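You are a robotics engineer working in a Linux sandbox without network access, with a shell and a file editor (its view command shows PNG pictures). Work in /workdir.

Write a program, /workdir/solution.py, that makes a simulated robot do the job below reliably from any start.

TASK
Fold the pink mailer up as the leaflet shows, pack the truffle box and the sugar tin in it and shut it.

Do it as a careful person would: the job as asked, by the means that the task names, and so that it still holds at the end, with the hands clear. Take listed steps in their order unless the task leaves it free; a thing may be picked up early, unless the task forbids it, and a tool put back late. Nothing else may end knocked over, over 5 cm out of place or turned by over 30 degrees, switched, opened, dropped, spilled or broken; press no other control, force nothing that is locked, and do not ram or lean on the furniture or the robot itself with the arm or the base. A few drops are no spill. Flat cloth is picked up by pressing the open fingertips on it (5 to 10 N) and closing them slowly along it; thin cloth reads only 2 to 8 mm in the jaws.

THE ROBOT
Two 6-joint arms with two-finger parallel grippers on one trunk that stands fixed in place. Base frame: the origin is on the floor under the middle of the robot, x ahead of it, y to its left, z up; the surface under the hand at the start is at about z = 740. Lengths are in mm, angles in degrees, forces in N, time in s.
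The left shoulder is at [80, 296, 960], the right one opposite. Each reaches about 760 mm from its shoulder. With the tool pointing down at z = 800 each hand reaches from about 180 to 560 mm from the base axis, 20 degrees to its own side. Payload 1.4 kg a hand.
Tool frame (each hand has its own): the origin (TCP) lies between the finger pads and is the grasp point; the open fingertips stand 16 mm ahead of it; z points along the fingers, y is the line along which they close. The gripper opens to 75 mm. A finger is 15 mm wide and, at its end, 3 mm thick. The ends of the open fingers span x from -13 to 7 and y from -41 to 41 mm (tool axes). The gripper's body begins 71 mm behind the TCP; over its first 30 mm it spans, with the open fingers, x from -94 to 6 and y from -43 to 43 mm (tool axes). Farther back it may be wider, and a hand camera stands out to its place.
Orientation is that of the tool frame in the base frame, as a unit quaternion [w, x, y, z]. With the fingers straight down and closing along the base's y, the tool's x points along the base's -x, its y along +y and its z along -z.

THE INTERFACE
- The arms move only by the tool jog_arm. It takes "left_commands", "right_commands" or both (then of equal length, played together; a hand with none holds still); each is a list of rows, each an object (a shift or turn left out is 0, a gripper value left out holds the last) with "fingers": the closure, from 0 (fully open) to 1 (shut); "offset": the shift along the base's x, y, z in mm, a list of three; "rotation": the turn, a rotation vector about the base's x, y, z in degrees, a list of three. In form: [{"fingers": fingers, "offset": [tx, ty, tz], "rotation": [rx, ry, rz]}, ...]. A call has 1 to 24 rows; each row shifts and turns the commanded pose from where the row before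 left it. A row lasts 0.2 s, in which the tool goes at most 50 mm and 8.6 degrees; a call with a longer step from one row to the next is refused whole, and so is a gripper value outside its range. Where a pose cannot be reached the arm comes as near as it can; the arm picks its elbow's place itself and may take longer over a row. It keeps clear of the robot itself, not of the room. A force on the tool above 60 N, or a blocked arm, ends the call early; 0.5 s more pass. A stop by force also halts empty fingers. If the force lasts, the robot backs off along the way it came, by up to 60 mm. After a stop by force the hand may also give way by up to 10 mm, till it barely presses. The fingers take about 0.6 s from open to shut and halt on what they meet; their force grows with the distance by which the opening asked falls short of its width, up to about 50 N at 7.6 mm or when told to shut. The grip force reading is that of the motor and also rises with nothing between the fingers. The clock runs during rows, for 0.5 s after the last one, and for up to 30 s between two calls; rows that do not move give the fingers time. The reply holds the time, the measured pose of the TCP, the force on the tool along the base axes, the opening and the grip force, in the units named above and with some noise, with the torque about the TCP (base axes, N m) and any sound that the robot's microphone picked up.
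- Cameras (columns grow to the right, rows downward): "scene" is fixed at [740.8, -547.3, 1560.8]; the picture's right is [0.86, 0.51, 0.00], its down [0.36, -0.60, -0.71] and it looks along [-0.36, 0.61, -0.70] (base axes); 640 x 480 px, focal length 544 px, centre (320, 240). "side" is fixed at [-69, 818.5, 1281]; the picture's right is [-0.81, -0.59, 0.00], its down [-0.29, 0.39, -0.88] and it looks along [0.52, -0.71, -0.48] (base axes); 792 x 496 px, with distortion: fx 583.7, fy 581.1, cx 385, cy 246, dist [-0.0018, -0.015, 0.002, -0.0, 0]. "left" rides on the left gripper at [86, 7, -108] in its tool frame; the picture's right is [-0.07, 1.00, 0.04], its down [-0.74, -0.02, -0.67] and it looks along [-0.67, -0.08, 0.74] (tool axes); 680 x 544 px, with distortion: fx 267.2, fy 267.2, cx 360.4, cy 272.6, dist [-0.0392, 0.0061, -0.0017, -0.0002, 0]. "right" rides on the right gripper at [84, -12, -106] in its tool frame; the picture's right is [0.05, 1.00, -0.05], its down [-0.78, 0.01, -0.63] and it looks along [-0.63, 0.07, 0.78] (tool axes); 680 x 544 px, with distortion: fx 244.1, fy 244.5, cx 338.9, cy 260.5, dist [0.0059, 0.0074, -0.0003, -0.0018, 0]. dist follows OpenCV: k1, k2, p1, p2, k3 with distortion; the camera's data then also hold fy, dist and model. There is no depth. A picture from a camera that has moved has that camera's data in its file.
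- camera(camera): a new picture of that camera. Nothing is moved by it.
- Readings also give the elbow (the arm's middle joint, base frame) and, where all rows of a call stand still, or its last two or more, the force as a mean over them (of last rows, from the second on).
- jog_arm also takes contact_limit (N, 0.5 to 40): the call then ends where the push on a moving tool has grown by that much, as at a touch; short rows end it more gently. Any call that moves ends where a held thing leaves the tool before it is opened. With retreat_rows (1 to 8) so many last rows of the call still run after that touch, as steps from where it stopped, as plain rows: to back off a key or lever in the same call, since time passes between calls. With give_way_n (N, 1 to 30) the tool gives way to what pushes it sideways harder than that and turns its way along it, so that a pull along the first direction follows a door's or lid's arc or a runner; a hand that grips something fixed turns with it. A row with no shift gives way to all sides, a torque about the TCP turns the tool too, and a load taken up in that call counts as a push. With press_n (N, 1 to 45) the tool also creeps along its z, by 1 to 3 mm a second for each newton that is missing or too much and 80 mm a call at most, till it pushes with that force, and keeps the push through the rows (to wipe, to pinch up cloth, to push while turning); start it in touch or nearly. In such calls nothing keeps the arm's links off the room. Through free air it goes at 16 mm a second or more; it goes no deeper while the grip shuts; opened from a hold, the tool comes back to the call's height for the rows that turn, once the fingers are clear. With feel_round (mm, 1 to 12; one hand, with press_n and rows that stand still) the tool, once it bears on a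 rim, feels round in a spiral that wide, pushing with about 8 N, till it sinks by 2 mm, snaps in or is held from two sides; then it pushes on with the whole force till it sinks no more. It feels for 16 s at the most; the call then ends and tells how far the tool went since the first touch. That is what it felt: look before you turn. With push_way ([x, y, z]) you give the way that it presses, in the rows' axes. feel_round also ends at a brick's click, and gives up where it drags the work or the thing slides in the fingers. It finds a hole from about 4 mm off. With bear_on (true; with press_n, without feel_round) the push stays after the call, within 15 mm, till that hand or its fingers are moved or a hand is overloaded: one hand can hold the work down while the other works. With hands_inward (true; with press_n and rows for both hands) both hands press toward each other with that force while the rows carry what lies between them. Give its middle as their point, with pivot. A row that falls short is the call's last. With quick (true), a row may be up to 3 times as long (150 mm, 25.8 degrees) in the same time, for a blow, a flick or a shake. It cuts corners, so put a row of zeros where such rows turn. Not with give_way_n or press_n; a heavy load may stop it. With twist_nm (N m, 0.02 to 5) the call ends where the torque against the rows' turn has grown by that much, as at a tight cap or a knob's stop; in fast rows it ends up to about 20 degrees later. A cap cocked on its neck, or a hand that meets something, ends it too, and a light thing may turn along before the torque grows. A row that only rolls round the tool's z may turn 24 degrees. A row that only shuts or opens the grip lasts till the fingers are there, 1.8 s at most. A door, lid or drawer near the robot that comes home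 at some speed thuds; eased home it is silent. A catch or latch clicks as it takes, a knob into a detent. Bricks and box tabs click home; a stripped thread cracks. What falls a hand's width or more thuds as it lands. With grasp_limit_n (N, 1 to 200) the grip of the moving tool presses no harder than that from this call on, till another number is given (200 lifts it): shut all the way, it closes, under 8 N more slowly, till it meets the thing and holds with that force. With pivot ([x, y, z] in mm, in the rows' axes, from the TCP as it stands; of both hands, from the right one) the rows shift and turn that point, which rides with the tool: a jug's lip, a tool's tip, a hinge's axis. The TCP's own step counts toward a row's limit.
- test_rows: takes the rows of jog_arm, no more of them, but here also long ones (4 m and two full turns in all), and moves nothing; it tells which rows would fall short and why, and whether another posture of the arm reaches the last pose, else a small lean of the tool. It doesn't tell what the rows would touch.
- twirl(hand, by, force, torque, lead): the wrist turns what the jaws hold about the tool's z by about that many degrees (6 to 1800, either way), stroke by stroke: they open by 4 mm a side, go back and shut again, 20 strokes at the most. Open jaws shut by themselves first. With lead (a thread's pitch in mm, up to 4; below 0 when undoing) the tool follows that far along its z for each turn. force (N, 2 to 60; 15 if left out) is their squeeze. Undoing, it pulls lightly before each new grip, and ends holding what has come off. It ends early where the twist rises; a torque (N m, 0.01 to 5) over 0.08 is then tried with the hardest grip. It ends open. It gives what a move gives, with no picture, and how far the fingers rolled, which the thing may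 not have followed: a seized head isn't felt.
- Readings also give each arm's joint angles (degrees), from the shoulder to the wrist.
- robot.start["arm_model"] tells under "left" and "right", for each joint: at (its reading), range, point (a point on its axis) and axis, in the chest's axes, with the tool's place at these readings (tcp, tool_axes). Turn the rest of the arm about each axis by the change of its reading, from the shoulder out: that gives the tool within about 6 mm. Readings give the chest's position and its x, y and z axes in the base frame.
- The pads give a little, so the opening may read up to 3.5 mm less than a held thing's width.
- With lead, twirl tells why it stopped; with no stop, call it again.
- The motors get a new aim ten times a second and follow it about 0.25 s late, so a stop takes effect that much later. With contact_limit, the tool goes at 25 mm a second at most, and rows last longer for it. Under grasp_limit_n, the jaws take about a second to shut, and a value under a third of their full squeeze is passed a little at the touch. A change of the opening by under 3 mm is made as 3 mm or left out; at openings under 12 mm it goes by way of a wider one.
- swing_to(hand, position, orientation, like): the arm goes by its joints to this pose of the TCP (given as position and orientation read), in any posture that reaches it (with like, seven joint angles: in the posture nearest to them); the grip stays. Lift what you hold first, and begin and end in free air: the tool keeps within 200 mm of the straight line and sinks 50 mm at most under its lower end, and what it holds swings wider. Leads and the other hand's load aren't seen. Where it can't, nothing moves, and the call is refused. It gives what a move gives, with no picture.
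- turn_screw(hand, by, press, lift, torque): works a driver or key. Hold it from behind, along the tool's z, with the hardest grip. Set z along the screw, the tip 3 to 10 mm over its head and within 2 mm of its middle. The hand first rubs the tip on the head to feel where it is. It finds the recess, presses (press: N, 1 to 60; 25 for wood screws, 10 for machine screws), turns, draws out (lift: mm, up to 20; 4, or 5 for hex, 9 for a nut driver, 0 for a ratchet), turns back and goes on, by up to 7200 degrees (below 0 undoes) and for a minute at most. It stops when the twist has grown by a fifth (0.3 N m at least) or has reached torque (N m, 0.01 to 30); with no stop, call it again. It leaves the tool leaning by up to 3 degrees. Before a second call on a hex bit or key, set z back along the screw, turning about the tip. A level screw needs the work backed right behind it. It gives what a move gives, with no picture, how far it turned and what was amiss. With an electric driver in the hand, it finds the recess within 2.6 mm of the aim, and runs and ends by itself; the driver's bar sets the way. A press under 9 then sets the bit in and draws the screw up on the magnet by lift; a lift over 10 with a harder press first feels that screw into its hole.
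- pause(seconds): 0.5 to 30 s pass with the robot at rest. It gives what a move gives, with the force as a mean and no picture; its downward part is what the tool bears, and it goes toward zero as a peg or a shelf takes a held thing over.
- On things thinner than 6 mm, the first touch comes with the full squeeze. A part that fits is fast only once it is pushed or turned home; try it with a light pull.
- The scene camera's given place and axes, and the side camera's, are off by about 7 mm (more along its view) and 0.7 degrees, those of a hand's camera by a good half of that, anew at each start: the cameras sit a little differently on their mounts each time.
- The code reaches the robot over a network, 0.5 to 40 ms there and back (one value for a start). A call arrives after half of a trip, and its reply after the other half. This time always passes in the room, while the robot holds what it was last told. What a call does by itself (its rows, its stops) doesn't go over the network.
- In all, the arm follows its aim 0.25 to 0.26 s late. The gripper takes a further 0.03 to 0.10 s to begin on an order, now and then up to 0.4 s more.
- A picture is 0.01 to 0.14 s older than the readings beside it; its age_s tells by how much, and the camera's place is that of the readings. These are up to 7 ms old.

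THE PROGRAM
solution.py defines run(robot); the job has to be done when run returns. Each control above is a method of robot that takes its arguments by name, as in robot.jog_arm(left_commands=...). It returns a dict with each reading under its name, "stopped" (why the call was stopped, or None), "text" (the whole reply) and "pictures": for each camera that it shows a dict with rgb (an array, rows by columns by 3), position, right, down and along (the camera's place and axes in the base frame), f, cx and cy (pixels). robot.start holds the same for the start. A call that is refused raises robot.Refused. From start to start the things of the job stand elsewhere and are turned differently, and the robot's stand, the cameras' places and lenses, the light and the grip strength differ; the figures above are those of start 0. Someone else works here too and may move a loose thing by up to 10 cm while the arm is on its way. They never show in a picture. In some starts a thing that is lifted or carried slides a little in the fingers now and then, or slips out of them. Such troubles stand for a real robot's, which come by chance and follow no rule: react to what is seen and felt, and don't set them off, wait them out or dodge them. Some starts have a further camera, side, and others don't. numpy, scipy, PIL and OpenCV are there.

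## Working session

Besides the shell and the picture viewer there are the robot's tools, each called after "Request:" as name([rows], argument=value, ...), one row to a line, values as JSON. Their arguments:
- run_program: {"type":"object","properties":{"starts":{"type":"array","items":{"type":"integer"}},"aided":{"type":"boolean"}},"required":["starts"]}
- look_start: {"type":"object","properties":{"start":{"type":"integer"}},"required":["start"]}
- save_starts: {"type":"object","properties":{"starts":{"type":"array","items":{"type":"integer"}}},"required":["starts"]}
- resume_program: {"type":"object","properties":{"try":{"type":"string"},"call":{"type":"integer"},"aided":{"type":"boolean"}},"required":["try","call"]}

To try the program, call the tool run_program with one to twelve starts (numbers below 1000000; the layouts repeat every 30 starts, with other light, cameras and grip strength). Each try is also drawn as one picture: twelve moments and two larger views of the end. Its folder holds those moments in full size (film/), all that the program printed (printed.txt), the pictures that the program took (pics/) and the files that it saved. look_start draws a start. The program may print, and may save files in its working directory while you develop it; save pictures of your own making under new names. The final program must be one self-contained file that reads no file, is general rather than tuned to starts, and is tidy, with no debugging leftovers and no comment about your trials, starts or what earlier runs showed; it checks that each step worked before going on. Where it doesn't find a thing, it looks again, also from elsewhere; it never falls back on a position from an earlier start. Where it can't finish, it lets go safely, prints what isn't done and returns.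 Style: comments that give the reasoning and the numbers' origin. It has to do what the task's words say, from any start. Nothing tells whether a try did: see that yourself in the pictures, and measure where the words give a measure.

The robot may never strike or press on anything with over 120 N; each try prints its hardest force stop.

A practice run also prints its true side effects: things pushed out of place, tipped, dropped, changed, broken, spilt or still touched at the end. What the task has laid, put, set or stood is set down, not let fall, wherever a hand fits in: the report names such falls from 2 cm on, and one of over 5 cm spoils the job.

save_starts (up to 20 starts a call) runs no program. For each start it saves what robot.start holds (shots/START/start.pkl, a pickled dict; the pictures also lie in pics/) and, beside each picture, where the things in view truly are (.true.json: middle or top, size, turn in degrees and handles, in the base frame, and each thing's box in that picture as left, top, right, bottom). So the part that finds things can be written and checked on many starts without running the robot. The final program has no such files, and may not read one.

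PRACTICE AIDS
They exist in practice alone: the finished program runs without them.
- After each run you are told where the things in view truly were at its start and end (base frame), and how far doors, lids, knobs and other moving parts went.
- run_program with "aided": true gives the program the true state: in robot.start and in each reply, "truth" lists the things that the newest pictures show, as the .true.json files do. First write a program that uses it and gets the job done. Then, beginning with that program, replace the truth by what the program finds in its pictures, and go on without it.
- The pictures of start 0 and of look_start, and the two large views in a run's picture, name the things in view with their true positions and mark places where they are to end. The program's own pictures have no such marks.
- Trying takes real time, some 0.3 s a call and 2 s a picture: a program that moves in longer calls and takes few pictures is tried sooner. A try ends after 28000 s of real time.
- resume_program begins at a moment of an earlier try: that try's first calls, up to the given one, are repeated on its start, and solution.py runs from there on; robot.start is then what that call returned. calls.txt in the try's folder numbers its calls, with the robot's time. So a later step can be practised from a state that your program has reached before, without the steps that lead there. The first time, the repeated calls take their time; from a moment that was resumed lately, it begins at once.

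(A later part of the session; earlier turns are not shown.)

```bash
cd /workdir; cat src/g_*.py src/h_*.py
```

```text
# ------------------------------------------------------------------------------------------------
# Looking round.
# ------------------------------------------------------------------------------------------------

CAMERA_PLACE = vec(86, 0, -108)
CLEAR_SIGHT = unit((-0.45, 0, 0.89))  # the middle of what the hand does not hide from its camera


def sighting(target, axes, distance, gap=OPEN):
    """The aim from which the hand's camera sees a point from this far."""
    return Aim(target - distance * axes @ CLEAR_SIGHT + axes @ (TIP - CAMERA_PLACE), axes, gap)


def calibration_aims(rig, arm, count=9):
    """Postures that show the blank and differ as much as they can, in a short round."""
    target = rig.mailer.point(0, 50, 0)
    homeward = heading(arm_root(arm.side) - target)
    choices = [sighting(target, tool_axes(homeward + turn, lean), distance) for turn in range(-100, 101, 25)
               for lean in itertools.product((-35, -15, 5, 25), (-35, -12, 12, 35)) for distance in (290, 370)]
    choices = [aim for aim in choices if aim.point[2] > rig.table + 120 and 260 < aim.point[0] < 540
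               and rig.room(arm, aim, rig.other(arm).aim) > 20]
    joints = vec(arm.joints, *(arm.joints_for(aim)[0] for aim in choices))
    apart, picked = cdist(*[joints * vec(3, 2, 1.5, 1, 1.2, 0.6)] * 2), [0]
    for _ in range(min(count, len(choices))):
        picked.append(int(apart[picked].min(0).argmax()))
    tour = [picked.pop(0)]
    while picked:
        tour.append(picked.pop(int(np.abs(joints[picked] - joints[tour[-1]]).max(1).argmin())))
    return [choices[i - 1] for i in tour[1:]]


def adopt_calibration(rig, views, touches=()):
    calibrations, blank, miss = calibrate(views, touches, rig.mailer.pose)
    debug("calibrated", len(views), miss)
    if miss > 2.8:  # twice what the joints' play explains
        raise Trouble("the pictures of the blank do not agree")
    for view in (*views, *touches):
        view.pose = blank @ inverse(rig.mailer.pose) @ view.pose
    rig.mailer = Mailer(blank)
    for arm in rig.arms:
        arm.calibration = calibrations[arm.side]
        arm.correction = arm.calibration.root
        arm.aim_here()


def fitted(view, blank):
    """Fits a view's pose to the blank.  Gives the view in a list, which is empty if it does not fit."""
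    fit_mailer([view], blank, 0.01)
    return [view] if fit_mailer([view], blank, 0.01)[1] > 0.65 else []


def touch_blank(rig, arm):
    """A view with the fingertips resting on the blank, which tells how far they are from the camera."""
    points = sorted((rig.mailer.point(x, y, HALF_CARD) for x in (-50, 0, 50) for y in (-30, 30)),
                    key=lambda point: norm(point - arm_root(arm.side)))
    hold = choose((aim for point in points for aim in presses(rig, arm, point, 3, 0)), lambda aim: [rig.room(arm, aim)])
    rig.travel(arm, hold.slack(40 * EZ))
    rig.move(arm, hold.slack(), hold.but(force=-3 * EZ), speed=10)
    view = rig.view(arm)
    view.doubt, expected = view.doubt * 2, view.eye
    rig.move(arm, hold.slack(), hold.slack(60 * EZ))
    rig.park(arm)
    if not fitted(view, rig.mailer) or norm(view.eye - expected) > 10:
        raise Trouble("the blank is not where it was")
    return view


def survey(rig):
    """Finds the blank, calibrates arms and cameras on it, and maps the table."""
    pose, score = search_blank(rig.all_views(), 741.5)
    if score < 0.4:
        raise Trouble("the flat blank is not to be seen")
    rig.mailer, views = Mailer(pose), []
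    rig.park(*rig.arms)
    for arm in rig.arms:
        for aim in calibration_aims(rig, arm):
            rig.travel(arm, aim)
            view = rig.view(arm)
            yaw = round(heading(rig.mailer.axes[:, 0]))
            seen = search_blank([view], rig.mailer.middle[2], range(yaw - 9, yaw + 10, 3))[0]
            view.pose, view.doubt = rig.mailer.pose @ inverse(seen) @ view.pose, vec(8, 8, 8, 2, 2, 2)
            views += fitted(view, rig.mailer)
        rig.park(arm)
    if min(sum(view.side == side for view in views) for side in SIDES) < 5:
        raise Trouble("too few pictures show the blank clearly")
    adopt_calibration(rig, views)
    adopt_calibration(rig, views, [touch_blank(rig, arm) for arm in rig.arms])
    map_table(rig, views)


def map_table(rig, views):
    """Finds the goods and whatever else is on the table."""
    now = [*map(rig.view, rig.arms)]
    for name in rig.fixed_cameras:
        view = rig.fixed_view(name)
        view.doubt = view.doubt * 2
        if fitted(view, rig.mailer):
            rig.fixed_poses[name] = view.pose
            now.append(view)
    for name in (BOX, TIN):
        if good := find_good(views + now, name, rig.table):
            rig.goods[name] = good
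        else:
            seek(rig, name, rig.mailer.middle)
    earlier = list(rig.goods.values())
    follow_goods(rig, now)
    rig.surroundings = Surroundings(views + now, rig.mailer, [*earlier, *rig.goods.values()])


def follow_goods(rig, views):
    """Notes where a good has gone if someone has moved it."""
    for name, good in rig.goods.items():
        seen = find_good(views, name, rig.table)
        if seen and 20 < norm(seen.middle - good.middle) < 130:
            debug("moved", name, good.middle, seen.middle)
            rig.goods[name] = seen


def look(rig, *arms, shift=4, creases=()):
    """Measures the mailer anew from where these hands are, and corrects their own places by the same fit.
    Gives their views."""
    views = [*map(rig.view, arms), *map(rig.fixed_view, ["scene"] if creases else [])]
    given = [view.pose for view in views]
    for leeway in (1, 2.5):
        for view, pose in zip(views, given):
            view.pose, view.doubt = pose, view.doubt * leeway
        mailer, share = (measure if creases else fit_mailer)(views, rig.mailer, shift * leeway, creases)
        if share > 0.62:
            break
    if share < 0.45:
        raise Trouble("the mailer is not as it was expected")
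    rig.mailer = mailer
    for arm, view, pose in zip(arms, views, given):
        arm.correction = view.pose @ inverse(pose) @ arm.calibration.root
    follow_goods(rig, views[len(arms):])
    debug("share %.2f" % share) if share < 0.62 else 0
    return views[:len(arms)]


def inspect(rig, creases):
    """Looks at the whole mailer with both hands' cameras."""
    for arm in rig.arms[::-1]:
        aims = (sighting(rig.mailer.point(0, 20, 60), tool_axes(180 + turn * arm.sign, (-lean, -lean * arm.sign)), distance)
                for distance in (340, 380, 300) for lean in (10, 20, 0) for turn in (45, 20, 70))
        rig.travel(arm, choose(aims, lambda aim: [rig.room(arm, aim, rig.other(arm).aim)], enough=25))
    views = look(rig, *rig.arms, shift=8, creases=creases)
    if "lid" in creases:
        likeness, angle = lid_by_print(views, rig.mailer)
        debug("felt", "%.2f" % likeness, angle)
        if likeness > 0.6:
            rig.mailer = rig.mailer.folded({"lid": angle, "tuck flap": 180 - angle})


def relocate(rig, creases):
    """Finds the mailer anew, first from afar."""
    rig.park(*rig.arms)
    views = rig.all_views()
    rig.mailer = measure(views, search_mailer(views, rig.mailer), 8, creases)[0]
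    follow_goods(rig, views)
    inspect(rig, creases)


# ------------------------------------------------------------------------------------------------
# Working with one hand while the other holds.  A stroke is a list of stages: an aim for the working
# hand, and the mailer as it is then.  A plan makes a stroke for a mailer.
# ------------------------------------------------------------------------------------------------


def choose(options, room_of, enough=6):
    """The first of the options that leaves enough room, or else the one that leaves most."""
    best = (-np.inf, None)
    for option in options:
        least = np.inf
        for room in room_of(option):
            least = min(least, room)
            if least <= best[0]:
                break
        best = max(best, (least, option), key=lambda entry: entry[0])
        if best[0] >= enough:
            break
    explain(*best) if best[0] < enough else 0
    if best[0] < -4:
        raise Trouble("the hands find no room")
    return best[1]


def presses(rig, arm, point, force, gap):
    """Ways for a hand to press the card down with both fingertips at a point."""
    for lean, turn in itertools.product((15, 28, 40), (0, 25, -25, 45, -45, 75, -75)):
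        toward = heading(arm_root(arm.side) - point) + turn
        press = Aim(point, tool_axes(toward, lean * vec(cos(toward), sin(toward))), gap, (6.5, 0, 16), -force * EZ)
        if rig.room(arm, press) > 0:
            yield press


def floor_holds(rig, arm, stages, rows=(0, 12, 24, -20, 33), columns=(0, 20, -20, 45, -45, 70, -70), gaps=(40, 70)):
    """Holds on the flat card, each after the aim that leads to it.  Those near the line of the stroke's push
    come first; with open jaws and 30 N a hold stands about 1 N m of twist."""
    points = [rig.mailer.point(x * arm.sign, y, HALF_CARD) for y in rows for x in columns]
    twists = [max(abs(np.cross(aim.point - point, aim.force)[2]) for aim, _ in stages) for point in points]
    force = 12 + 1.4 * max(norm(aim.force) for aim, _ in stages)
    for twist, point in sorted(zip(twists, points), key=lambda entry: entry[0]):
        for press in presses(rig, arm, point, force, gaps[-1] if twist > 500 else gaps[0]) if twist < 1100 else ():
            yield press.slack(30 * EZ), press


def side_panels(side):
    return [f"{side} {part}" for part in ("outer wall", "wall top", "inner wall", "front ear", "back ear")]


def wall_grip(mailer, side, gap, lift=0, lean=0):
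    """Jaws astride a side wall, the outer finger along its outside, the palm just on its top."""
    sign = SIDES[side]
    return Aim(mailer.point(sign * (OUTER_X + HALF_CARD), -34, 72 + lift),
               mailer.axes @ rot_y(sign * lean) @ tool_axes(-90, (0, -40)), gap, PALM - sign * max(gap, ROLLED_WALL) / 2 * EY)


def wall_holds(rig, arm, stages):
    """The hold on a finished side wall."""
    hold = wall_grip(rig.mailer, arm.side, ROLLED_WALL - 2.5).but(force=-12 * EZ)
    yield hold.slack(70 * EZ - 30 * hold.axes[:, 2]).but(gap=44), hold


def front_holds(rig, arm, stages):
    """Jaws on the front wall, with the hand leaning out of the lid's way, just clear of the side wall."""
    for lean in (45, 38, 52):
        axes = rig.mailer.axes @ tool_axes(90 - 90 * arm.sign, (lean * arm.sign, 0))
        hold = Aim(rig.mailer.point((76 - 28 * sin(lean) / cos(lean)) * arm.sign, -WALL_Y, 48), axes, 0, force=-15 * EZ)
        yield hold.slack(20 * EZ - 25 * axes[:, 2]).but(gap=30), hold


def rim_holds(rig, arm, stages, rows=(-22, -30), gap=44):
    """Both fingertips on a side wall's top.  Too far in they still rest on it, but too far out they slip off."""
    for lean, row in itertools.product((55, 49, 60), rows):
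        axes = rig.mailer.axes @ tool_axes(90 - 90 * arm.sign, (lean * arm.sign, 0))
        hold = Aim(rig.mailer.point(89 * arm.sign, row, WALL_HEIGHT + 1.5), axes, gap, (7, 0, 16), -18 * EZ)
        yield hold.slack(24 * EZ), hold


def coarse_first(stroke):
    """The stages in the order in which room is checked: the ends, then ever more between."""
    return [stroke[0], stroke[-1], *(stroke[k] for k in sorted(range(1, len(stroke) - 1), key=lambda k: -(k & -k)))]


def take_hold(rig, holder, above, hold):
    """The hand stops just short of its hold, so that what it is off to the side can be made up for."""
    near = above.toward(hold.slack().but(gap=above.gap), 0.7)
    rig.move(holder, above, near, speed=12)
    show(rig, holder, "near")
    hold = hold.but(np.clip(near.point - holder.point, -5, 5) * (1, 1, 0))
    holder.way_out = [hold.slack(), hold.slack().but(gap=above.gap), above]
    landing = hold.but(force=-2 * EZ)
    rig.move(holder, *holder.way_out[1::-1], landing, landing, hold, speed=15)
    show(rig, holder, "hold")
    if holder.point[2] < hold.point[2] - 15:
        raise Trouble(f"the {holder.side} hand has slipped off")


def set_up(rig, arm, plans, touching, holds=floor_holds, creases=()):
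    """Picks a plan and brings the hand to its start.  The other hand takes hold of the mailer, unless it
    already holds it.  Gives the stroke's aims, for the mailer as it is seen from there."""
    holder, before = rig.other(arm), rig.mailer
    holding = holder.aim.force.any()

    def options():
        for plan in plans:
            stages = coarse_first(plan(before))
            if all(rig.room(arm, aim, None, state, touching) > -4 for aim, state in stages):
                for above, hold in [(holder.aim, holder.aim)] if holding else holds(rig, holder, stages):
                    yield plan, stages, above, hold

    def room_of(option):
        _, stages, above, hold = option
        yield from (rig.room(arm, aim, braced(hold, aim), state, touching) for aim, state in stages)
        if not holding:
            yield from (rig.room(holder, above, aim, state) for aim, state in stages[:2])
            astride = hold.but(gap=above.gap)
            lift = 8 * EZ * (hold.point[2] > rig.table + 20)
            yield from (rig.room(holder, braced(astride, aim).but(lift), None, state) for aim, state in stages)

    plan, stages, above, hold = choose(options(), room_of)
    note(getattr(plan, "keywords", ""), place(inverse(before.pose), hold.point)[:2], before.axes.T @ hold.axes[:, 2] * 10)
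    if holding:
        rig.travel(arm, stages[0][0])
        look(rig, arm, creases=creases)
    else:
        rig.bring({holder: above, arm: stages[0][0]})
        look(rig, arm, holder, creases=creases)
        if not is_at(rig, before.pose, 2.5):
            raise Trouble("the mailer has moved")
        above, hold = (aim.carried(rig.mailer.pose @ inverse(before.pose)) for aim in (above, hold))
        take_hold(rig, holder, above, hold)
    return [aim for aim, _ in plan(rig.mailer)]


def braced(hold, aim):
    """The hold, pushing against the working hand: the card slides easily on the table."""
    return hold.but(force=vec(*-0.7 * aim.force[:2], hold.force[2])) if hold.force[2] and (aim.force.any() or hold.force[:2].any()) else hold


def work(rig, arm, *aims, **options):
    holder = rig.other(arm)
    rig.follow({arm: aims, holder: [braced(holder.aim, aim) for aim in aims]}, **options)


def drive(rig, arm, aims, parts, most, repeats=1, **options):
    """Works through the aims in some parts.  Creases differ, so the push that was missing at the end of one
    part, up to `most`, is added in the next.  The last aim is repeated while the hand stays short of it."""
    ways, extra = [unit(way + 1e-9) for way in np.gradient([aim.point for aim in aims], axis=0)], 0
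    for part in [*np.array_split(range(len(aims)), parts), *[[-1]] * repeats]:
        work(rig, arm, *(aims[k].but(force=aims[k].force + extra * ways[k]) for k in part), **options)
        extra = np.clip(extra + arm.lack @ ways[part[-1]], 0, most)
        if CHUNK or repeats > 1: show(rig, arm)
        if part[-1] == -1 and (aims[-1].point - arm.point) @ ways[-1] < 3:
            break


def track(rig, arm, aims, extra):
    """Keeps the hand on its path: at every second aim the push that is added to the planned one is corrected,
    up to 4 N.  Gives its last value."""
    for k in range(0, len(aims), 2):
        work(rig, arm, *(aim.but(force=aim.force + extra) for aim in aims[k:k + 2]), speed=10)
        show(rig, arm); truth(rig, arm.side)
        if norm(arm.aim.point - arm.point) > 30:
            raise Trouble(f"the {arm.side} hand has left its path")
        extra = extra + 0.8 * arm.lack
        extra = extra / max(1, norm(extra) / 4)
    return extra


def let_go(rig, holder):
    way_out, holder.way_out = holder.way_out, []
    rig.move(holder, *way_out, speed=20)


def finish_stroke(rig, arm, expected):
    """Lets go, and measures the creases that are expected to have come to rest at new angles."""
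    let_go(rig, rig.other(arm))
    for name, angle in expected.items():
        rig.mailer = rig.mailer.bent(name, angle)
    look(rig, arm, rig.other(arm), creases=list(expected))
```

```bash
cd /workdir; cat src/k_*.py src/m_*.py
```

```text
# ------------------------------------------------------------------------------------------------
# The lid.
# ------------------------------------------------------------------------------------------------

LID_PARTS = ["lid", "tuck flap", "front wall"]
PRESS_RADIUS = 75  # so far from its hinge a fingertip presses the lid, while the other one hangs outside


def flap_grip(mailer, name, across, hand, gap, off=0, force=(0, 0, 0)):
    """A stage with the jaws astride a flap, or drawn back by `off`.  `hand` gives the tool's x and z in the flap."""
    axes = mailer.frame(name)[:3, :3] @ np.c_[hand[0], np.cross(hand[1], hand[0]), hand[1]]
    point = mailer.point(*PANEL[name].spot(42, across) + HALF_CARD * EZ, on=name)
    return Aim(point - off * axes[:, 2], axes, gap, force=force), mailer


def wing_stroke(mailer, name, slant, turn):
    """Takes an upright wing by its faces and twists it round its crease by `turn`, which spares the lid's
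    own crease.  From there the outer fingertip pushes it nearly flat."""
    panel = PANEL[name]
    hand = panel.away * cos(slant) - EY * sin(slant), -EY * cos(slant) - panel.away * sin(slant)

    def gripping(angle, gap, off=0):
        return flap_grip(mailer.folded({name: angle}), name, 185, hand, gap, off)

    def pushing(angle, share):
        state, axes = mailer.folded({name: angle}), gripping(turn, 0)[0].axes
        force = state.way(0, 0, share * crease_torque(mailer, name, angle) / 46, on=name)
        return Aim(state.point(*panel.spot(46, 185), on=name), axes, 24, TIP + 12 * np.cross(*hand)[2] * EY, force), state

    first = min(mailer.angles[name], turn)
    return [gripping(first, 36, 45), gripping(first, 36), *(gripping(angle, 0) for angle in steps(first, turn, 7)),
            *(pushing(angle, 1) for angle in steps(turn, 160, 7)), *(pushing(angle, 0) for angle in steps(160, 93, 10)),
            gripping(93, 30), gripping(93, 30, 48)]


def crease_wing(rig, arm):
    name = f"{arm.side} lid wing"
    plans = (partial(wing_stroke, name=name, slant=slant, turn=turn) for slant in (56, 50, 62) for turn in (88, 78))
    start, astride, *aims = set_up(rig, arm, plans, [name], front_holds)
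    pushing = [k for k, aim in enumerate(aims) if aim.force.any()]
    rig.move(arm, start, astride, speed=15)
    rig.move(arm, aims[0], rest=3)
    work(rig, arm, *aims[:pushing[0]])
    work(rig, arm, aims[pushing[0]], speed=12)
    drive(rig, arm, aims[pushing[0]:pushing[-1] + 1], 1, 6, 3, speed=12)
    rig.robot.pause(seconds=6)
    show(rig, arm); truth(rig, arm.side)
    work(rig, arm, *aims[pushing[-1] + 1:])
    finish_stroke(rig, arm, {"lid": 0, name: 93})


def tuck_stroke(mailer, sign, across, slant, turn):
    """Takes the tuck flap by its faces and twists it to 112 degrees; at 115 it would meet the wings.  The hand
    can only dip by `turn`, so the lid is leant back for the rest, and brought upright again afterward."""
    hand = sign * EX * sin(slant) - EY * cos(slant), -sign * EX * cos(slant) - EY * sin(slant)

    def stage(lid, fold, gap=0, off=0, push=0):
        state = mailer.folded({"lid": lid, "tuck flap": fold})
        return flap_grip(state, "tuck flap", across * sign, hand, gap, off, state.way(0, 0, push, on="lid"))

    lid, fold = mailer.angles["lid"], mailer.angles["tuck flap"]
    # Each of the two creases takes about 1.5 N at the lid's far end.
    return [stage(lid, fold, 36, 45), stage(lid, fold, 36), stage(lid, fold),
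            *(stage(*angles, push=-1) for angles in steps((lid, fold), (-4, turn + 4), 7)[1:]),
            *(stage(turn - angle, angle, push=-3) for angle in steps(turn + 10, 112, 7)),
            *(stage(*angles) for angles in steps((turn - 100, 100), (5, 64), 10)), stage(0, 64, 30), stage(0, 64, 30, 44)]


def crease_tuck(rig, arm):
    plans = (partial(tuck_stroke, sign=arm.sign, across=across, slant=slant, turn=turn)
             for turn in (80, 74) for slant in (38, 33, 43) for across in (10, 20))
    start, astride, *aims = set_up(rig, arm, plans, ["tuck flap"], front_holds)
    deepest = max(k for k, aim in enumerate(aims) if aim.force.any())
    rig.move(arm, start, astride, speed=15)
    rig.move(arm, aims[0], rest=3)
    drive(rig, arm, aims[:deepest + 1], 1, 3, 2, speed=12)
    rig.robot.pause(seconds=6)
    show(rig, arm); truth(rig, arm.side)
    work(rig, arm, *aims[deepest + 1:], speed=15)
    finish_stroke(rig, arm, {"lid": 0, "tuck flap": 64})


def lid_press(mailer, sign, across, lean, angle, slant, gap, force):
    """A stage with the rear fingertip on the lid, while the tuck flap slides down the front wall."""
    hand, lid = tool_axes(90 - 90 * sign, (lean * sign, 0)), PANEL["lid"]
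    state = mailer.folded({"lid": angle, "tuck flap": np.interp(angle, (67, 90), (106, 90))})
    return Aim(state.point(*lid.spot(PRESS_RADIUS, across * sign), on="lid"), mailer.axes @ rot_x(slant) @ hand,
               gap, (6, hand[1, 1] * gap / 2, 16), state.way(0, 0, force, on="lid")), state


def pressing_stroke(mailer, sign, across, lean):
    stage, first = partial(lid_press, mailer, sign, across, lean, slant=6, gap=70), min(mailer.angles["lid"], 85)
    stages = [stage(angle, force=4) for angle in steps(first, 91, 4)]
    (touching, _), (shut, state) = stages[0], stages[-1]
    return [(touching.slack(40 * EZ), mailer), (touching.slack(), mailer), *stages, (shut.slack(), state), (shut.slack(70 * EZ), state)]


def closing_strokes(mailer, sign, across, lean):
    """The jaws straddle the corner between lid and tuck flap.  First the front fingertip folds the flap to 113
    degrees; under 105 its end would land on the front wall.  Then both swing the lid over until the flap is
    15 mm inside.  Last the front fingertip comes out, while the rear one pushes on."""
    hand, lid, tuck = tool_axes(90 - 90 * sign, (lean * sign, 0)), PANEL["lid"], PANEL["tuck flap"]
    first, loose = mailer.angles["lid"], min(mailer.angles[tuck.name], 100)

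    def straddling(angle, fold, gap=None):
        state, slant = mailer.folded({"lid": angle, tuck.name: fold}), max(angle + fold / 2 - 88, 0)
        on_flap = np.interp(fold, (loose, 113), (0, 3.2))
        on_lid = (crease_torque(mailer, "lid", angle) - on_flap * (45 + lid.length * cos(fold))) / 100 * (angle > first)
        gap = gap or min((45 * sin(fold) + 12) / cos(angle - slant), OPEN)
        force = state.way(0, 0, on_flap, on=tuck.name) + state.way(0, 0, on_lid, on="lid")
        return Aim(state.point(*tuck.spot(45, across * sign), on=tuck.name), mailer.axes @ rot_x(slant) @ hand,
                   gap, (6, -hand[1, 1] * gap / 2, 16), force), state

    def swinging(angles):
        return [straddling(angle, 113, 2 * 45 * cos(113 / 2)) for angle in angles]

    press, upright = partial(lid_press, mailer, sign, across, lean), min(first, 48)
    held = np.clip(first / 0.58, 36, 62)
    return ([(straddling(first, loose)[0].slack(25 * EZ), mailer), straddling(first, loose),
             *(straddling(upright, fold) for fold in (*np.linspace(loose, 113, 5)[1:], 113, 113)),
             *swinging(steps(upright, held, 5)[1:])],
            swinging(steps(held, 67, 5)[1:]),
            [press(68, 26, 47, 4), press(70, 10, 47, 4), *pressing_stroke(mailer.folded({"lid": 72}), sign, across, lean)[2:]])


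def lid_plan(rig, arm, stroke, stages_of=list):
    plans = (partial(stroke, sign=arm.sign, across=across, lean=lean) for lean in (30, 38, 46, 22) for across in (10, 25, 40))
    return choose(plans, lambda plan: (rig.room(arm, aim, None, state, LID_PARTS) for aim, state in stages_of(plan(rig.mailer))), 3)


def press_home(rig, arm, stroke, minutes):
    """Only the tuck flap's friction keeps the lid shut, so the lid is held down until its crease has slackened."""
    *aims, slack, clear = (aim for aim, _ in stroke)
    rig.move(arm, *aims, speed=10)
    show(rig, arm); truth(rig, "right")
    if arm.point[2] > slack.point[2] + 30:
        raise Trouble("the lid does not go down")
    # The flap wedges against the front wall on its last millimetres.
    rig.move(arm, slack.but(force=-(14 + 3 * rig.attempt) * EZ), speed=10)
    for _ in range(2 * minutes):
        rig.robot.pause(seconds=30)
    show(rig, arm); truth(rig, "right")
    rig.move(arm, aims[-1], slack, clear, speed=10)
    rig.mailer = stroke[-1][1]
    inspect(rig, ["lid", "tuck flap"])


def tuck_in(rig, arm):
    """The other hand holds the tray at a front corner, where the wing comes last, until the push goes straight down."""
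    plan = lid_plan(rig, arm, closing_strokes, itertools.chain.from_iterable)
    aims = set_up(rig, arm, [lambda mailer: plan(mailer)[0]], LID_PARTS, partial(rim_holds, rows=(-38,), gap=22))
    folding, swinging, pressing = plan(rig.mailer)
    extra = track(rig, arm, aims, np.zeros(3))
    rig.mailer = folding[-1][1]
    let_go(rig, rig.other(arm))
    rig.park(rig.other(arm))
    track(rig, arm, [aim for aim, _ in swinging], extra)
    press_home(rig, arm, pressing, 1)


def press_lid(rig, arm):
    plan = lid_plan(rig, arm, pressing_stroke)
    rig.bring({arm: plan(rig.mailer)[0][0]})
    look(rig, *rig.arms)
    press_home(rig, arm, plan(rig.mailer), 3)


# ------------------------------------------------------------------------------------------------
# The job.  Each step has a test, made from what was last seen, heard or felt, and the next thing to
# do is always the first step that fails its test.
# ------------------------------------------------------------------------------------------------

ATTEMPTS = 5


class Step:
    """What to do, the test for its being done, and the creases that are in doubt if it goes wrong."""

    def __init__(self, text, action, is_done, creases=()):
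        self.text, self.action, self.is_done, self.creases = text, action, is_done, creases
        self.attempts = 0


def job_steps(rig):
    def fold(verb, name, wanted, least, action, arm, others=(), unless=()):
        """After two attempts the angle `least` will do.  A fold is not redone once those in `unless` are begun."""
        def is_done():
            return (rig.mailer.bend(name) >= (wanted if step.attempts < 2 else least)
                    or any(rig.mailer.bend(later) > 20 for later in unless))

        step = Step(f"{verb} the {name}", partial(action, rig, arm), is_done, sorted([name, *others], key=INDEX.get))
        return step

    front_ears = [f"{side} front ear" for side in SIDES]
    for arm in rig.arms:
        yield fold("lift", f"{arm.side} back ear", 12, 9, lift_back_ear, arm)
        yield fold("fold", f"{arm.side} back ear", 78, 72, crease_back_ear, arm)
    yield fold("lift", "front wall", 12, 9, lift_front_wall, rig.left)
    yield fold("fold", "front wall", 85, 78, crease_front_wall, rig.right, front_ears, front_ears)
    for arm in rig.arms:
        yield fold("fold", f"{arm.side} front ear", 78, 72, crease_front_ear, arm, ["front wall"])
    for arm in rig.arms:
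        yield fold("lift", f"{arm.side} inner wall", 24, 20, crease_side, arm, unless=[f"{arm.side} outer wall"])
    for arm in rig.arms:
        yield fold("raise", f"{arm.side} outer wall", 38, 34, raise_side, arm, [f"{arm.side} inner wall"])
    for arm in rig.arms[::-1]:
        yield Step(f"close the {arm.side} side", partial(close_side, rig, arm), partial(rig.latched.count, arm.side),
                   ["front wall", "back wall", f"{arm.side} outer wall", f"{arm.side} inner wall"])
    for name in (BOX, TIN):
        yield Step(f"pack the {name}", partial(pack, rig, name), partial(rig.packed.get, name))
    for arm in rig.arms[::-1]:
        yield fold("fold", f"{arm.side} lid wing", 85, 80, crease_wing, arm, ["lid"], ["lid", "tuck flap"])
    yield fold("fold", "tuck flap", 56, 50, crease_tuck, rig.right, ["lid"], ["lid"])
    # A lid only stays more than 66 degrees shut if its flap is inside.
    yield fold("tuck in", "lid", 66, 66, tuck_in, rig.right, ["tuck flap"])
    yield fold("press home", "lid", 90, 86, press_lid, rig.right, ["tuck flap"])


def withdraw(rig, arm):
    """Stops pushing, opens the jaws unless they carry a good, and backs away from the card."""
    if arm.way_out:
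        return let_go(rig, arm)
    here = Aim(place(arm.pose, TIP), arm.pose[:3, :3], arm.told_gap)
    free = here.but(gap=max(here.gap, min(arm.gap + 24, OPEN)))
    ways = (length * unit(up * EZ - here.axes[:, 2]) for length in (90, 50, 20, 0) for up in (0.8, 0, 3))
    away = choose(map(free.but, ways), lambda aim: [arm.shape_at(aim)[2]])
    near = rig.mailer.distance(arm.shape_at(here)[0][:FINGERS]).min() < 20 or here.point[2] < rig.table + 25
    rig.move(arm, here, *([free, free, away] if near else []), speed=15, **({} if arm.load else {"grasp_limit_n": 200}))


def recover(rig, creases):
    """Frees the hands after a mishap and finds out how things stand."""
    for arm in rig.arms:
        if arm.load and not is_held(arm):
            rig.dropped[arm.load.name], arm.load = arm.load.carried(arm.pose), None
    clear_hands(rig)
    relocate(rig, creases)
    for good in list(rig.dropped.values()):
        find_dropped(rig, good)
        del rig.dropped[good.name]


def persist(action, *arguments):
    """Tries an action a few times, and passes on the last trouble."""
    for left in range(2, -1, -1):
        try:
            return action(*arguments)
        except Trouble as trouble:
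            if not left:
                raise
            print(f"Trying again: {trouble}.")


def do_job(rig, job):
    persist(survey, rig)
    unsettled = False
    while step := next((step for step in job if not step.is_done()), None):
        if step.attempts == ATTEMPTS:
            raise Trouble(f"{ATTEMPTS} attempts to {step.text} have failed")
        rig.attempt, step.attempts = step.attempts, step.attempts + 1
        try:
            # A tray that could not be brought back to its place is worked on where it is.
            unsettled = rig.mailer.angles["lid"] < 20 and not (unsettled and rig.latched)
            if unsettled:
                settle(rig)
                unsettled = False
            step.action()
        except Trouble as trouble:
            print(f"Could not {step.text}: {trouble}.")
            persist(recover, rig, step.creases)


def clear_hands(rig):
    for arm in sorted(rig.arms, key=lambda arm: len(arm.way_out)):
        withdraw(rig, arm)
    for arm in rig.arms:
        if arm.load:
            set_down(rig, arm, arm.taken_at)
    rig.park(*rig.arms)


def run(robot):
    rig = Rig(robot)
    job = list(job_steps(rig))
    try:
        do_job(rig, job)
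        print("The mailer is folded, packed and shut.")
    except (Trouble, robot.Refused) as trouble:
        undone = [step.text for step in job if not (rig.mailer and step.is_done())]
        print(f"Giving up: {trouble}. Not done: {', '.join(undone)}.")
    try:
        if rig.mailer:
            persist(clear_hands, rig)
    except (Trouble, robot.Refused) as trouble:
        print(f"The hands could not be taken clear: {trouble}.")
```

```bash
cd /workdir; cat src/j1*.py src/j2*.py
```

```text
# ------------------------------------------------------------------------------------------------
# Handling the goods.
# ------------------------------------------------------------------------------------------------

GRIP_FORCE = {BOX: 10, TIN: 14}  # gentle, and still ten times their weight


def nearest_arms(rig, point):
    return sorted(rig.arms, key=lambda arm: norm(arm_root(arm.side) - point))


def seek(rig, name, near):
    """Looks for a good with all cameras, and then from above the table, part by part."""
    rig.park(*rig.arms)
    views = rig.all_views()
    targets = [vec(x, y, rig.table) for y in (330, -330, 0) for x in (380, 600)]
    targets.sort(key=lambda target: norm(target - near))
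    while not (good := find_good(views, name, rig.table)):
        if not targets:
            raise Trouble(f"the {name} is not to be seen")
        target = targets.pop(0)
        arm = nearest_arms(rig, target)[0]
        homeward = heading(arm_root(arm.side) - target)
        rig.bring({arm: sighting(target, tool_axes(homeward, 10 * vec(cos(homeward), sin(homeward))), 330)})
        views = [rig.view(arm)]
    rig.goods[name] = good


def grips(rig, good):
    """Ways to take a good across its width, with the fingertips 3 mm off the table.  The hand is best pitched
    by 22 degrees, as it has to be in the tray."""
    for tilt in (0,) if good.name == TIN else (0, 7, -7, 13, -13):
        for arm, pitch in itertools.product(nearest_arms(rig, good.middle), (22, 30, 14, 38)):
            homeward, lengthwise = heading(arm_root(arm.side) - good.middle), heading(good.pose[:, 0])
            for toward in homeward + vec(0, 25, -25, 50, -50, 80, -80) if good.name == TIN else (lengthwise, lengthwise + 180):
                axes = rot_z(toward) @ rot_x(tilt) @ tool_axes(0, (pitch, 0))
                height = max(12.5 + 30 * sin(abs(tilt)), good.size[2] / 2)
                yield arm, Aim((*good.middle[:2], rig.table + height), axes, min(OPEN, good.size[1] + 24), PAD)


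def pull_nearer(rig, good):
    """Draws a good that no hand can take toward the robot, with the fingertips on its top."""
    arm = nearest_arms(rig, rig.goods.pop(good.name).middle)[0]
    homeward = heading(arm_root(arm.side) - good.middle)
    ways = [90 * vec(cos(homeward + turn), sin(homeward + turn), 0) for turn in (0, 25, -25, 50, -50, 80, -80)]

    def room_of(option):
        press, way = option
        for share in (0.5, 1):
            corners = good.corners + share * way
            yield min(rig.surroundings.distance(corners).min(), rig.mailer.distance(corners).min(),
                      rig.surroundings.inside(corners).min()) - 10 * share
        yield from (rig.room(arm, aim) for aim in (press.slack(30 * EZ), press.but(way)))

    press, way = choose(itertools.product(presses(rig, arm, place(good.pose, good.size[2] * EZ), 3.5, 24), ways), room_of)
    rig.bring({arm: press.slack(30 * EZ)})
    rig.move(arm, press.slack(), press, press.but(way), press.slack(way), press.slack(way + 40 * EZ), speed=10)
    rig.goods[good.name] = good.carried(pose_of(np.eye(3), way))


def pick_up(rig, name):
    """Takes a good from the table and gives the arm that has it.  It is sought anew just above it,
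    since someone may have moved it."""
    def hover(arm, grip):
        if norm(change_between(arm.aim.pose, grip.but(50 * EZ).pose)) > 30:
            rig.bring({arm: grip.but(50 * EZ)})

    for _ in range(8):
        good = rig.goods[name]
        try:
            arm, grip = choose(grips(rig, good), lambda way: (rig.room(way[0], way[1].but(up * EZ), touching=[name]) for up in (0, 50)))
        except Trouble:
            pull_nearer(rig, good)
            continue
        hover(arm, grip)
        seen = find_good([rig.view(arm)], name, rig.table)
        debug(name, good.middle, seen and seen.middle, seen and seen.size)
        if not seen:
            seek(rig, name, good.middle)
        seen = rig.goods[name] = seen or rig.goods[name]
        turn = wrap(2 * (heading(seen.pose[:, 0]) - heading(good.pose[:, 0]))) / 2 * (name == BOX)
        if norm(seen.middle - good.middle) > 12 or abs(turn) > 8:
            continue
        grip = grip.but(point=(*seen.middle[:2], grip.point[2]), axes=rot_z(turn) @ grip.axes)
        hover(arm, grip)
        rig.move(arm, grip.but(35 * EZ), grip, speed=12)
        show(rig, arm)
        if arm.point[2] < grip.point[2] + 8:  # or else a finger has landed on something
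            rig.move(arm, grip.but(gap=0), rest=6, grasp_limit_n=GRIP_FORCE[name])
            debug("width", arm.gap)
            if abs(arm.gap - seen.size[1]) < 8:
                size = seen.size * (arm.gap + 1) / seen.size[1]
                arm.load, arm.taken_at = Good(name, size, inverse(arm.pose) @ rig.goods.pop(name).pose), grip.but(gap=arm.gap)
                rig.move(arm, arm.taken_at.but(25 * EZ), speed=15)
                return arm
        rig.move(arm, grip, grip, grip.but(50 * EZ), grasp_limit_n=200)
    raise Trouble(f"the {name} could not be picked up")


def is_held(arm):
    return abs(arm.gap - arm.load.size[1]) < 8


def check_load(rig, arm):
    """Measures how a good sits in the jaws now.  It may have slid along the pads, or out of them."""
    if not is_held(arm):
        raise Trouble(f"the {arm.load.name} has slipped out of the jaws")
    view, centred = rig.view(arm), pose_of(np.eye(3), -arm.load.middle[1] * EY)
    guess = arm.load.carried(arm.pose @ centred)
    fits = [fit_good(view, outline, guess, vec(8, 1, 3, 1, 4, 1, 0.02)) for outline in blobs(view, guess.name)
            if norm(outline.mean(0) - view.pixels(guess.middle)) < 80]
    good, miss = min([*fits, (guess, 0.05)], key=lambda fit: fit[1])
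    debug("load", arm.load.middle, place(inverse(arm.pose), good.middle), miss)
    arm.load = good.carried(inverse(arm.pose))


def release(rig, arm, among, *aims):
    among[arm.load.name], arm.load = arm.load.carried(arm.pose), None
    rig.move(arm, *aims, speed=15, grasp_limit_n=200)


def set_down(rig, arm, grip):
    rig.bring({arm: grip.but(25 * EZ)})
    rig.move(arm, grip.but(force=-1.5 * EZ), speed=12)
    free = grip.but(gap=min(OPEN, grip.gap + 20))
    release(rig, arm, rig.goods, free, free, free.but(50 * EZ))


def find_dropped(rig, good):
    """A good has slipped out of the jaws.  If that was over the tray and it shows in there, it is packed."""
    inside = [pixel for view in map(rig.view, rig.arms) for outline in blobs(view, good.name)
              for pixel in view.on_level(outline, rig.table + 20)
              if PANEL["base"].beyond(place(inverse(rig.mailer.pose), pixel)) < -10 and cv2.contourArea(outline) > 200]
    if len(rig.latched) == 2 and inside and PANEL["base"].beyond(place(inverse(rig.mailer.pose), good.middle)) < 30:
        rig.packed[good.name] = good
    else:
        seek(rig, good.name, good.middle)


def set_aside(rig, name, taken):
    """Moves a good to a free place near the robot, away from the points `taken`."""
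    arm = pick_up(rig, name)
    check_load(rig, arm)
    grip = arm.taken_at
    good = arm.load.carried(grip.pose)
    taken = np.vstack([taken, *(other.corners for other in rig.goods.values())])
    spots = sorted((vec(x, -y * arm.sign, good.middle[2]) for x in range(260, 660, 20) for y in range(200, 560, 20)),
                   key=lambda spot: norm(spot[:2] - (430, -330 * arm.sign)))
    moves = (motion(np.r_[spot - good.middle, 0, 0, turn], good.middle) for spot in spots for turn in (0, 30, -30, 60, -60))

    def room_of(move):
        corners = place(move, good.corners)
        yield min(cdist(corners[:, :2], taken[:, :2]).min() - 14, rig.surroundings.distance(corners).min() - 18,
                  rig.surroundings.inside(corners).min() - 25)
        yield from (rig.room(arm, grip.carried(move).but(up * EZ)) for up in (0, 50))

    set_down(rig, arm, grip.carried(choose(moves, room_of, enough=12)))


def box_stroke(mailer, arm, pitch):
    """The hand leans out of the lid's way, sets the box down and pushes it against the back wall."""
    tilt, (_, width, height) = 17, arm.load.size

    def stage(y, z, gap, at=arm.load.middle, pitch=pitch, tilt=tilt, force=(0, 0, 0)):
        axes = mailer.axes @ rot_x(tilt) @ tool_axes(90 - 90 * arm.sign, (pitch * arm.sign, 0))
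        return Aim(mailer.point(0, y, z), axes, gap, at, mailer.way(*force)), mailer

    down, face = HALF_CARD + (width * sin(tilt) + height * cos(tilt)) / 2, WALL_Y - HALF_CARD - width
    pushing = partial(stage, gap=0, at=TIP, pitch=16, tilt=14)
    return [stage(-8, 112, width), stage(6, 75, width), stage(18, down + 8, width), stage(18, down, width, force=(0, 0, -1.5)),
            stage(15, down, width + 16), stage(8, down + 32, width + 16),
            pushing(-18, 45), pushing(-20, 12), pushing(face - 4, 10, force=(0, 2, 0)), pushing(-8, 14), pushing(-20, 100)]


def tin_stroke(mailer, arm, pitch, box_width):
    """The tin goes down along the front wall.  Once it has settled it is slid back to the box, which leaves
    room for the tuck flap."""
    width, _, height = arm.load.size

    def stage(y, z, gap, force=(0, 0, 0)):
        axes = mailer.axes @ tool_axes(-90, (0, -pitch))
        return Aim(mailer.point(16 * arm.sign, y, z), axes, gap, arm.load.middle, mailer.way(*force)), mailer

    down, front = HALF_CARD + height / 2, HALF_CARD - WALL_Y + width / 2 + 1
    back = min(WALL_Y - box_width - width / 2, -18)
    return [stage(-22, 112, width), stage(-22, 56, width), stage(front, 46, width), stage(front, down, width, (0, 0, -1.5)),
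            stage(front + 2, down, width + 14), stage(front + 2, down, width), stage(back, down, width, (0, 1.2, 0)),
            stage(back, down, width + 14), stage(-24, 100, width + 14)]


def pack(rig, name):
    arm = pick_up(rig, name)
    pitch = -math.degrees(math.asin(arm.aim.axes[2, 0]))
    if name == BOX:
        plans = [partial(box_stroke, arm=arm, pitch=pitch + change) for change in (0, -6, 6)]
    else:
        plans = [partial(tin_stroke, arm=arm, pitch=pitch, box_width=rig.packed[BOX].size[1]) for pitch in (22, 25, 19)]
    aims = set_up(rig, arm, plans, [], rim_holds)
    correction = arm.correction
    check_load(rig, arm)
    arm.correction = correction
    aims = [aim.but(at=arm.load.middle) if aim.gap else aim for aim in aims]
    rig.move(arm, *aims[:4], speed=12)
    show(rig, arm); truth(rig, arm.side)
    release(rig, arm, rig.packed, aims[4], aims[4])
    truth(rig, arm.side)
    if name == TIN:
        rig.move(arm, aims[5].but(gap=0), rest=5, grasp_limit_n=GRIP_FORCE[TIN])
        rig.move(arm, aims[6].but(gap=0), speed=5, rest=1)
        show(rig, arm)
        rig.move(arm, aims[7], *aims[7:], speed=15, grasp_limit_n=200)
    else:
        rig.move(arm, *aims[5:-2], speed=10, rest=2)
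        show(rig, arm)
        rig.move(arm, *aims[-2:], speed=20)
    finish_stroke(rig, arm, {})


# ------------------------------------------------------------------------------------------------
# Bringing the mailer to where both hands can work on it.
# ------------------------------------------------------------------------------------------------

BEST_DISTANCE = 418  # Farther off the hands cannot stand upright; nearer, a hard push takes them to the robot's body.
BLANK_CENTRE = vec(0, 45, 0)


def contour(mailer):
    """Points along the card's edges, in the mailer's own frame."""
    return place(inverse(mailer.pose), [place(mailer.frames[i], point) for i, point in zip(OUTLINE[0][::3], OUTLINE[1][::3])])


def work_place(rig):
    """Square in front of the robot, as far as the things round it and the table's edge allow.  Flaps may hang
    over that edge, but a fingertip could not reach one that ends just short of it."""
    mailer, around, card = rig.mailer, rig.surroundings, contour(rig.mailer)
    ends = [(INNER_END * sign, 0, 0) for side, sign in SIDES.items() if f"{side} inner wall" in mailer.lying()]
    for_hands = [(INNER_END * sign * share, y, 0) for side, sign in SIDES.items() if f"{side} outer wall" in mailer.lying()
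                 for share in (1.08, 1.2) for y in (-30, 0, 30)]
    borne = [*PANEL["base"].corners, *([(0, -108, 0), (60, -108, 0)] if "front wall" in mailer.lying() else [])]

    def cost(x, y, turn):
        pose = pose_of(rot_z(turn - 90), (x, y, mailer.middle[2]))
        lack = min(around.inside(place(pose, borne)).min(), around.distance(place(pose, card)).min() - 10, 0)
        awkward = sum(-10 < around.inside(place(pose, end)) < 16 for end in ends)
        cramped = max(20 - around.distance(place(pose, for_hands)).min(), 0) if for_hands else 0
        return abs(x - BEST_DISTANCE) + 2 * abs(y) + 8 * abs(turn) - 20 * lack + 25 * awkward + 3 * cramped, pose

    return min(itertools.starmap(cost, itertools.product(range(330, 475, 4), range(-40, 41, 10), (0, -4, 4))),
               key=lambda entry: entry[0])[1]


def glide(first, last):
    """The poses through which the mailer slides from one to another, turning about its centre."""
    change = change_between(*(pose @ pose_of(np.eye(3), BLANK_CENTRE) for pose in (first, last)))
    count = 2 + int(max(norm(change[:3]) / 15, norm(change[3:]) / 5))
    return [motion(change * share, place(first, BLANK_CENTRE)) @ first for share in np.linspace(0, 1, count)]


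def moves_to(rig, goal):
    return [pose @ inverse(rig.mailer.pose) for pose in glide(rig.mailer.pose, goal)]


def route_to(rig, goal):
    """Straight to the goal, or by way of a place to turn.  Gives the poses and the points that the card passes."""
    start, around, card = rig.mailer.pose, rig.surroundings, contour(rig.mailer)
    middle = (place(start, BLANK_CENTRE) + place(goal, BLANK_CENTRE)) / 2
    routes = [[goal]] + [[*(pose_of(pose[:3, :3], middle + (x, y, 0) - pose[:3, :3] @ BLANK_CENTRE) for pose in (start, goal)), goal]
                         for x in range(-80, 41, 20) for y in range(-120, 121, 30)]
    wanted = min(10, *(around.distance(place(pose, card)).min() for pose in (start, goal)))

    def cost(route):
        poses = [pose for leg in zip([start, *route], route) for pose in glide(*leg)]
        swept = np.vstack([place(pose, card) for pose in poses])
        lack = min(around.distance(swept).min() - wanted, swept[:, 0].min() - 130, 0,
                   min(around.inside(place(pose, BLANK_CENTRE)) for pose in poses) - 70)
        in_way = sum(cdist(good.corners[:len(COMPASS):2], swept).min() < 15 for good in rig.goods.values())
        return len(poses) + 5 * len(route) - 20 * lack + 20 * in_way, route, swept

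    return min(map(cost, routes), key=lambda entry: entry[0])[1:]


def is_at(rig, goal, slack=1):
    change = change_between(rig.mailer.pose, goal)
    return norm(change[:2]) < 7 * slack and abs(change[5]) < 1.8 * slack


def slide(rig, holds, moves):
    """Leads the holds through the mailer's moves.  The table's friction differs, so a hand that stays behind
    pushes harder; it gives way by some 5 mm a newton."""
    paths = {arm: [hold.carried(move) for move in moves] for arm, hold in holds.items()}
    ways = {arm: [way / max(norm(way), 2) for way in np.gradient([aim.point for aim in path], axis=0)] for arm, path in paths.items()}
    pushes = dict.fromkeys(holds, 1)
    for part in [*np.array_split(range(len(moves)), 1 + (len(moves) > 4)), [-1], [-1]]:
        rig.follow({arm: [path[k].but(force=path[k].force + pushes[arm] * ways[arm][k]) for k in part]
                    for arm, path in paths.items()}, speed=15)
        lags = {arm: (path[part[-1]].point - arm.point) @ ways[arm][part[-1]] for arm, path in paths.items()}
        pushes = {arm: np.clip(pushes[arm] + 0.15 * lags[arm], 0, 6) for arm in holds}
        if part[-1] in (-1, len(moves) - 1) and max(lags.values()) < 4:
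            break
    rig.mailer = rig.mailer.moved(moves[-1] @ rig.mailer.pose)


def opposite_ends(mailer):
    """Pairs of flaps that lie flat and end opposite each other, with the place along them, either way round."""
    pairs = [(f"left {part}", f"right {part}", across)
             for part, across in (("back ear", 87), ("front ear", -87), ("inner wall", 0), ("lid wing", 195))]
    for *names, across in pairs + [("front wall", "tuck flap", across) for across in (-40, 40)]:
        if set(names) <= set(mailer.lying()):
            yield from ((names, across), (names[::-1], across))


def end_holds(rig, moves, names, across):
    """A hook behind each of two flaps, and through how many of the moves both hands can follow."""
    mailer, holds = rig.mailer, {}

    def reach(arm, hold):
        for count, move in enumerate(moves):
            beside = [other.carried(move) for other in holds.values()]
            if rig.room(arm, hold.carried(move), *beside, mailer=mailer.moved(move @ mailer.pose)) < 4:
                return count
        return len(moves)

    for arm, panel in zip(rig.arms, map(PANEL.get, names)):
        end, force = mailer.point(*panel.spot(panel.length, across)), -3.5 * mailer.way(*panel.away) - 2 * EZ
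        hooks = [hook(mailer, arm, panel, 5, pitch, way_round).but(point=end, force=force)
                 for pitch in (12, 24, 36) for way_round in (1, -1)]
        hold = max(hooks, key=partial(reach, arm))
        moves, holds[arm] = moves[:reach(arm, hold)], hold
    return holds, len(moves)


def drag_to(rig, goal, slack=1):
    """Slides the flat card between both hands.  Fingertips on its top would not do: they grip it hardly better
    than the table does."""
    for _ in range(8):
        if is_at(rig, goal, slack):
            return
        poses = glide(rig.mailer.pose, goal)[:16]
        moves = [pose @ inverse(poses[0]) for pose in poses]

        def merit(option):
            """Over the table's edge a fingertip may catch on it."""
            points = vec(*(place(move, hold.point) for hold in option[0].values() for move in moves[:option[1] + 1]))
            return [10 * option[1] - 20 - 3 * (rig.surroundings.inside(points).min() < 16)]

        def behind(hold, up):
            return hold.slack(vec(*-2 * hold.force[:2], up))

        holds, count = choose((end_holds(rig, moves, *ends) for ends in opposite_ends(rig.mailer)), merit, 10 * len(moves) - 20)
        rig.bring({arm: behind(hold, 40) for arm, hold in holds.items()})
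        look(rig, *rig.arms)
        if not is_at(rig, poses[0], 2.5):
            continue
        holds = {arm: hold.carried(rig.mailer.pose @ inverse(poses[0])) for arm, hold in holds.items()}
        moves = moves_to(rig, poses[count - 1])
        rig.follow({arm: [behind(hold, 6), behind(hold, -2), hold] for arm, hold in holds.items()}, speed=10, rest=1)
        slide(rig, holds, moves)
        rig.follow({arm: [behind(hold.carried(moves[-1]), up) for up in (3, 50)] for arm, hold in holds.items()})
        look(rig, *rig.arms, shift=8)
        debug("drag", *(place(inverse(poses[0]), hold.point)[:2] for hold in holds.values()), len(moves), change_between(poses[count - 1], rig.mailer.pose)[[0, 1, 5]])


def lead_to(rig, goal, slack=1):
    """Slides the mailer by its upright front wall."""
    for _ in range(3):
        if is_at(rig, goal, slack):
            return
        mailer, moves = rig.mailer, moves_to(rig, goal)

        def room_of(option):
            arm, lean = option
            for state in (mailer, mailer.moved(goal)):
                yield from (rig.room(arm, aim, None, state, ["front wall"]) for aim, _ in plumb_stroke(state, arm.side, lean))

        arm, lean = choose(itertools.product(nearest_arms(rig, mailer.middle), (10, 20, 30, 40, 48)), room_of)
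        rig.park(rig.other(arm))
        rig.travel(arm, plumb_stroke(mailer, arm.side, lean)[0][0])
        look(rig, arm)
        (start, _), (astride, _), (grip, _) = plumb_stroke(rig.mailer, arm.side, lean)
        moves = moves_to(rig, goal)
        rig.move(arm, start, astride, grip, speed=15, rest=2)
        slide(rig, {arm: grip}, moves)
        rig.move(arm, *(aim.carried(moves[-1]) for aim in (grip, astride, astride, start)))
        look(rig, arm, shift=8, creases=["front wall"])


def settle(rig):
    """Brings the mailer to its place if it is not there, after clearing the goods from its way and from
    that of the fingers."""
    goal = work_place(rig)
    route, swept = ([], place(rig.mailer.pose, contour(rig.mailer))) if is_at(rig, goal, 2) else route_to(rig, goal)
    ends = [(x * sign, y, 0) for side, sign in SIDES.items() if f"{side} outer wall" in rig.mailer.lying()
            for x in (240, 262) for y in range(-45, 46, 15)]
    taken = np.vstack([swept, *(place(goal, end) for end in ends)])
    if route: debug("route", [(p[:2, 3], round(heading(p[:, 0]))) for p in route])
    for name, good in list(rig.goods.items()):
        if cdist(good.corners, taken).min() < (15 if route else 6):
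            set_aside(rig, name, taken)
    for pose in route:
        (lead_to if rig.mailer.angles["front wall"] > 70 else drag_to)(rig, pose, 1 if pose is goal else 2)
```

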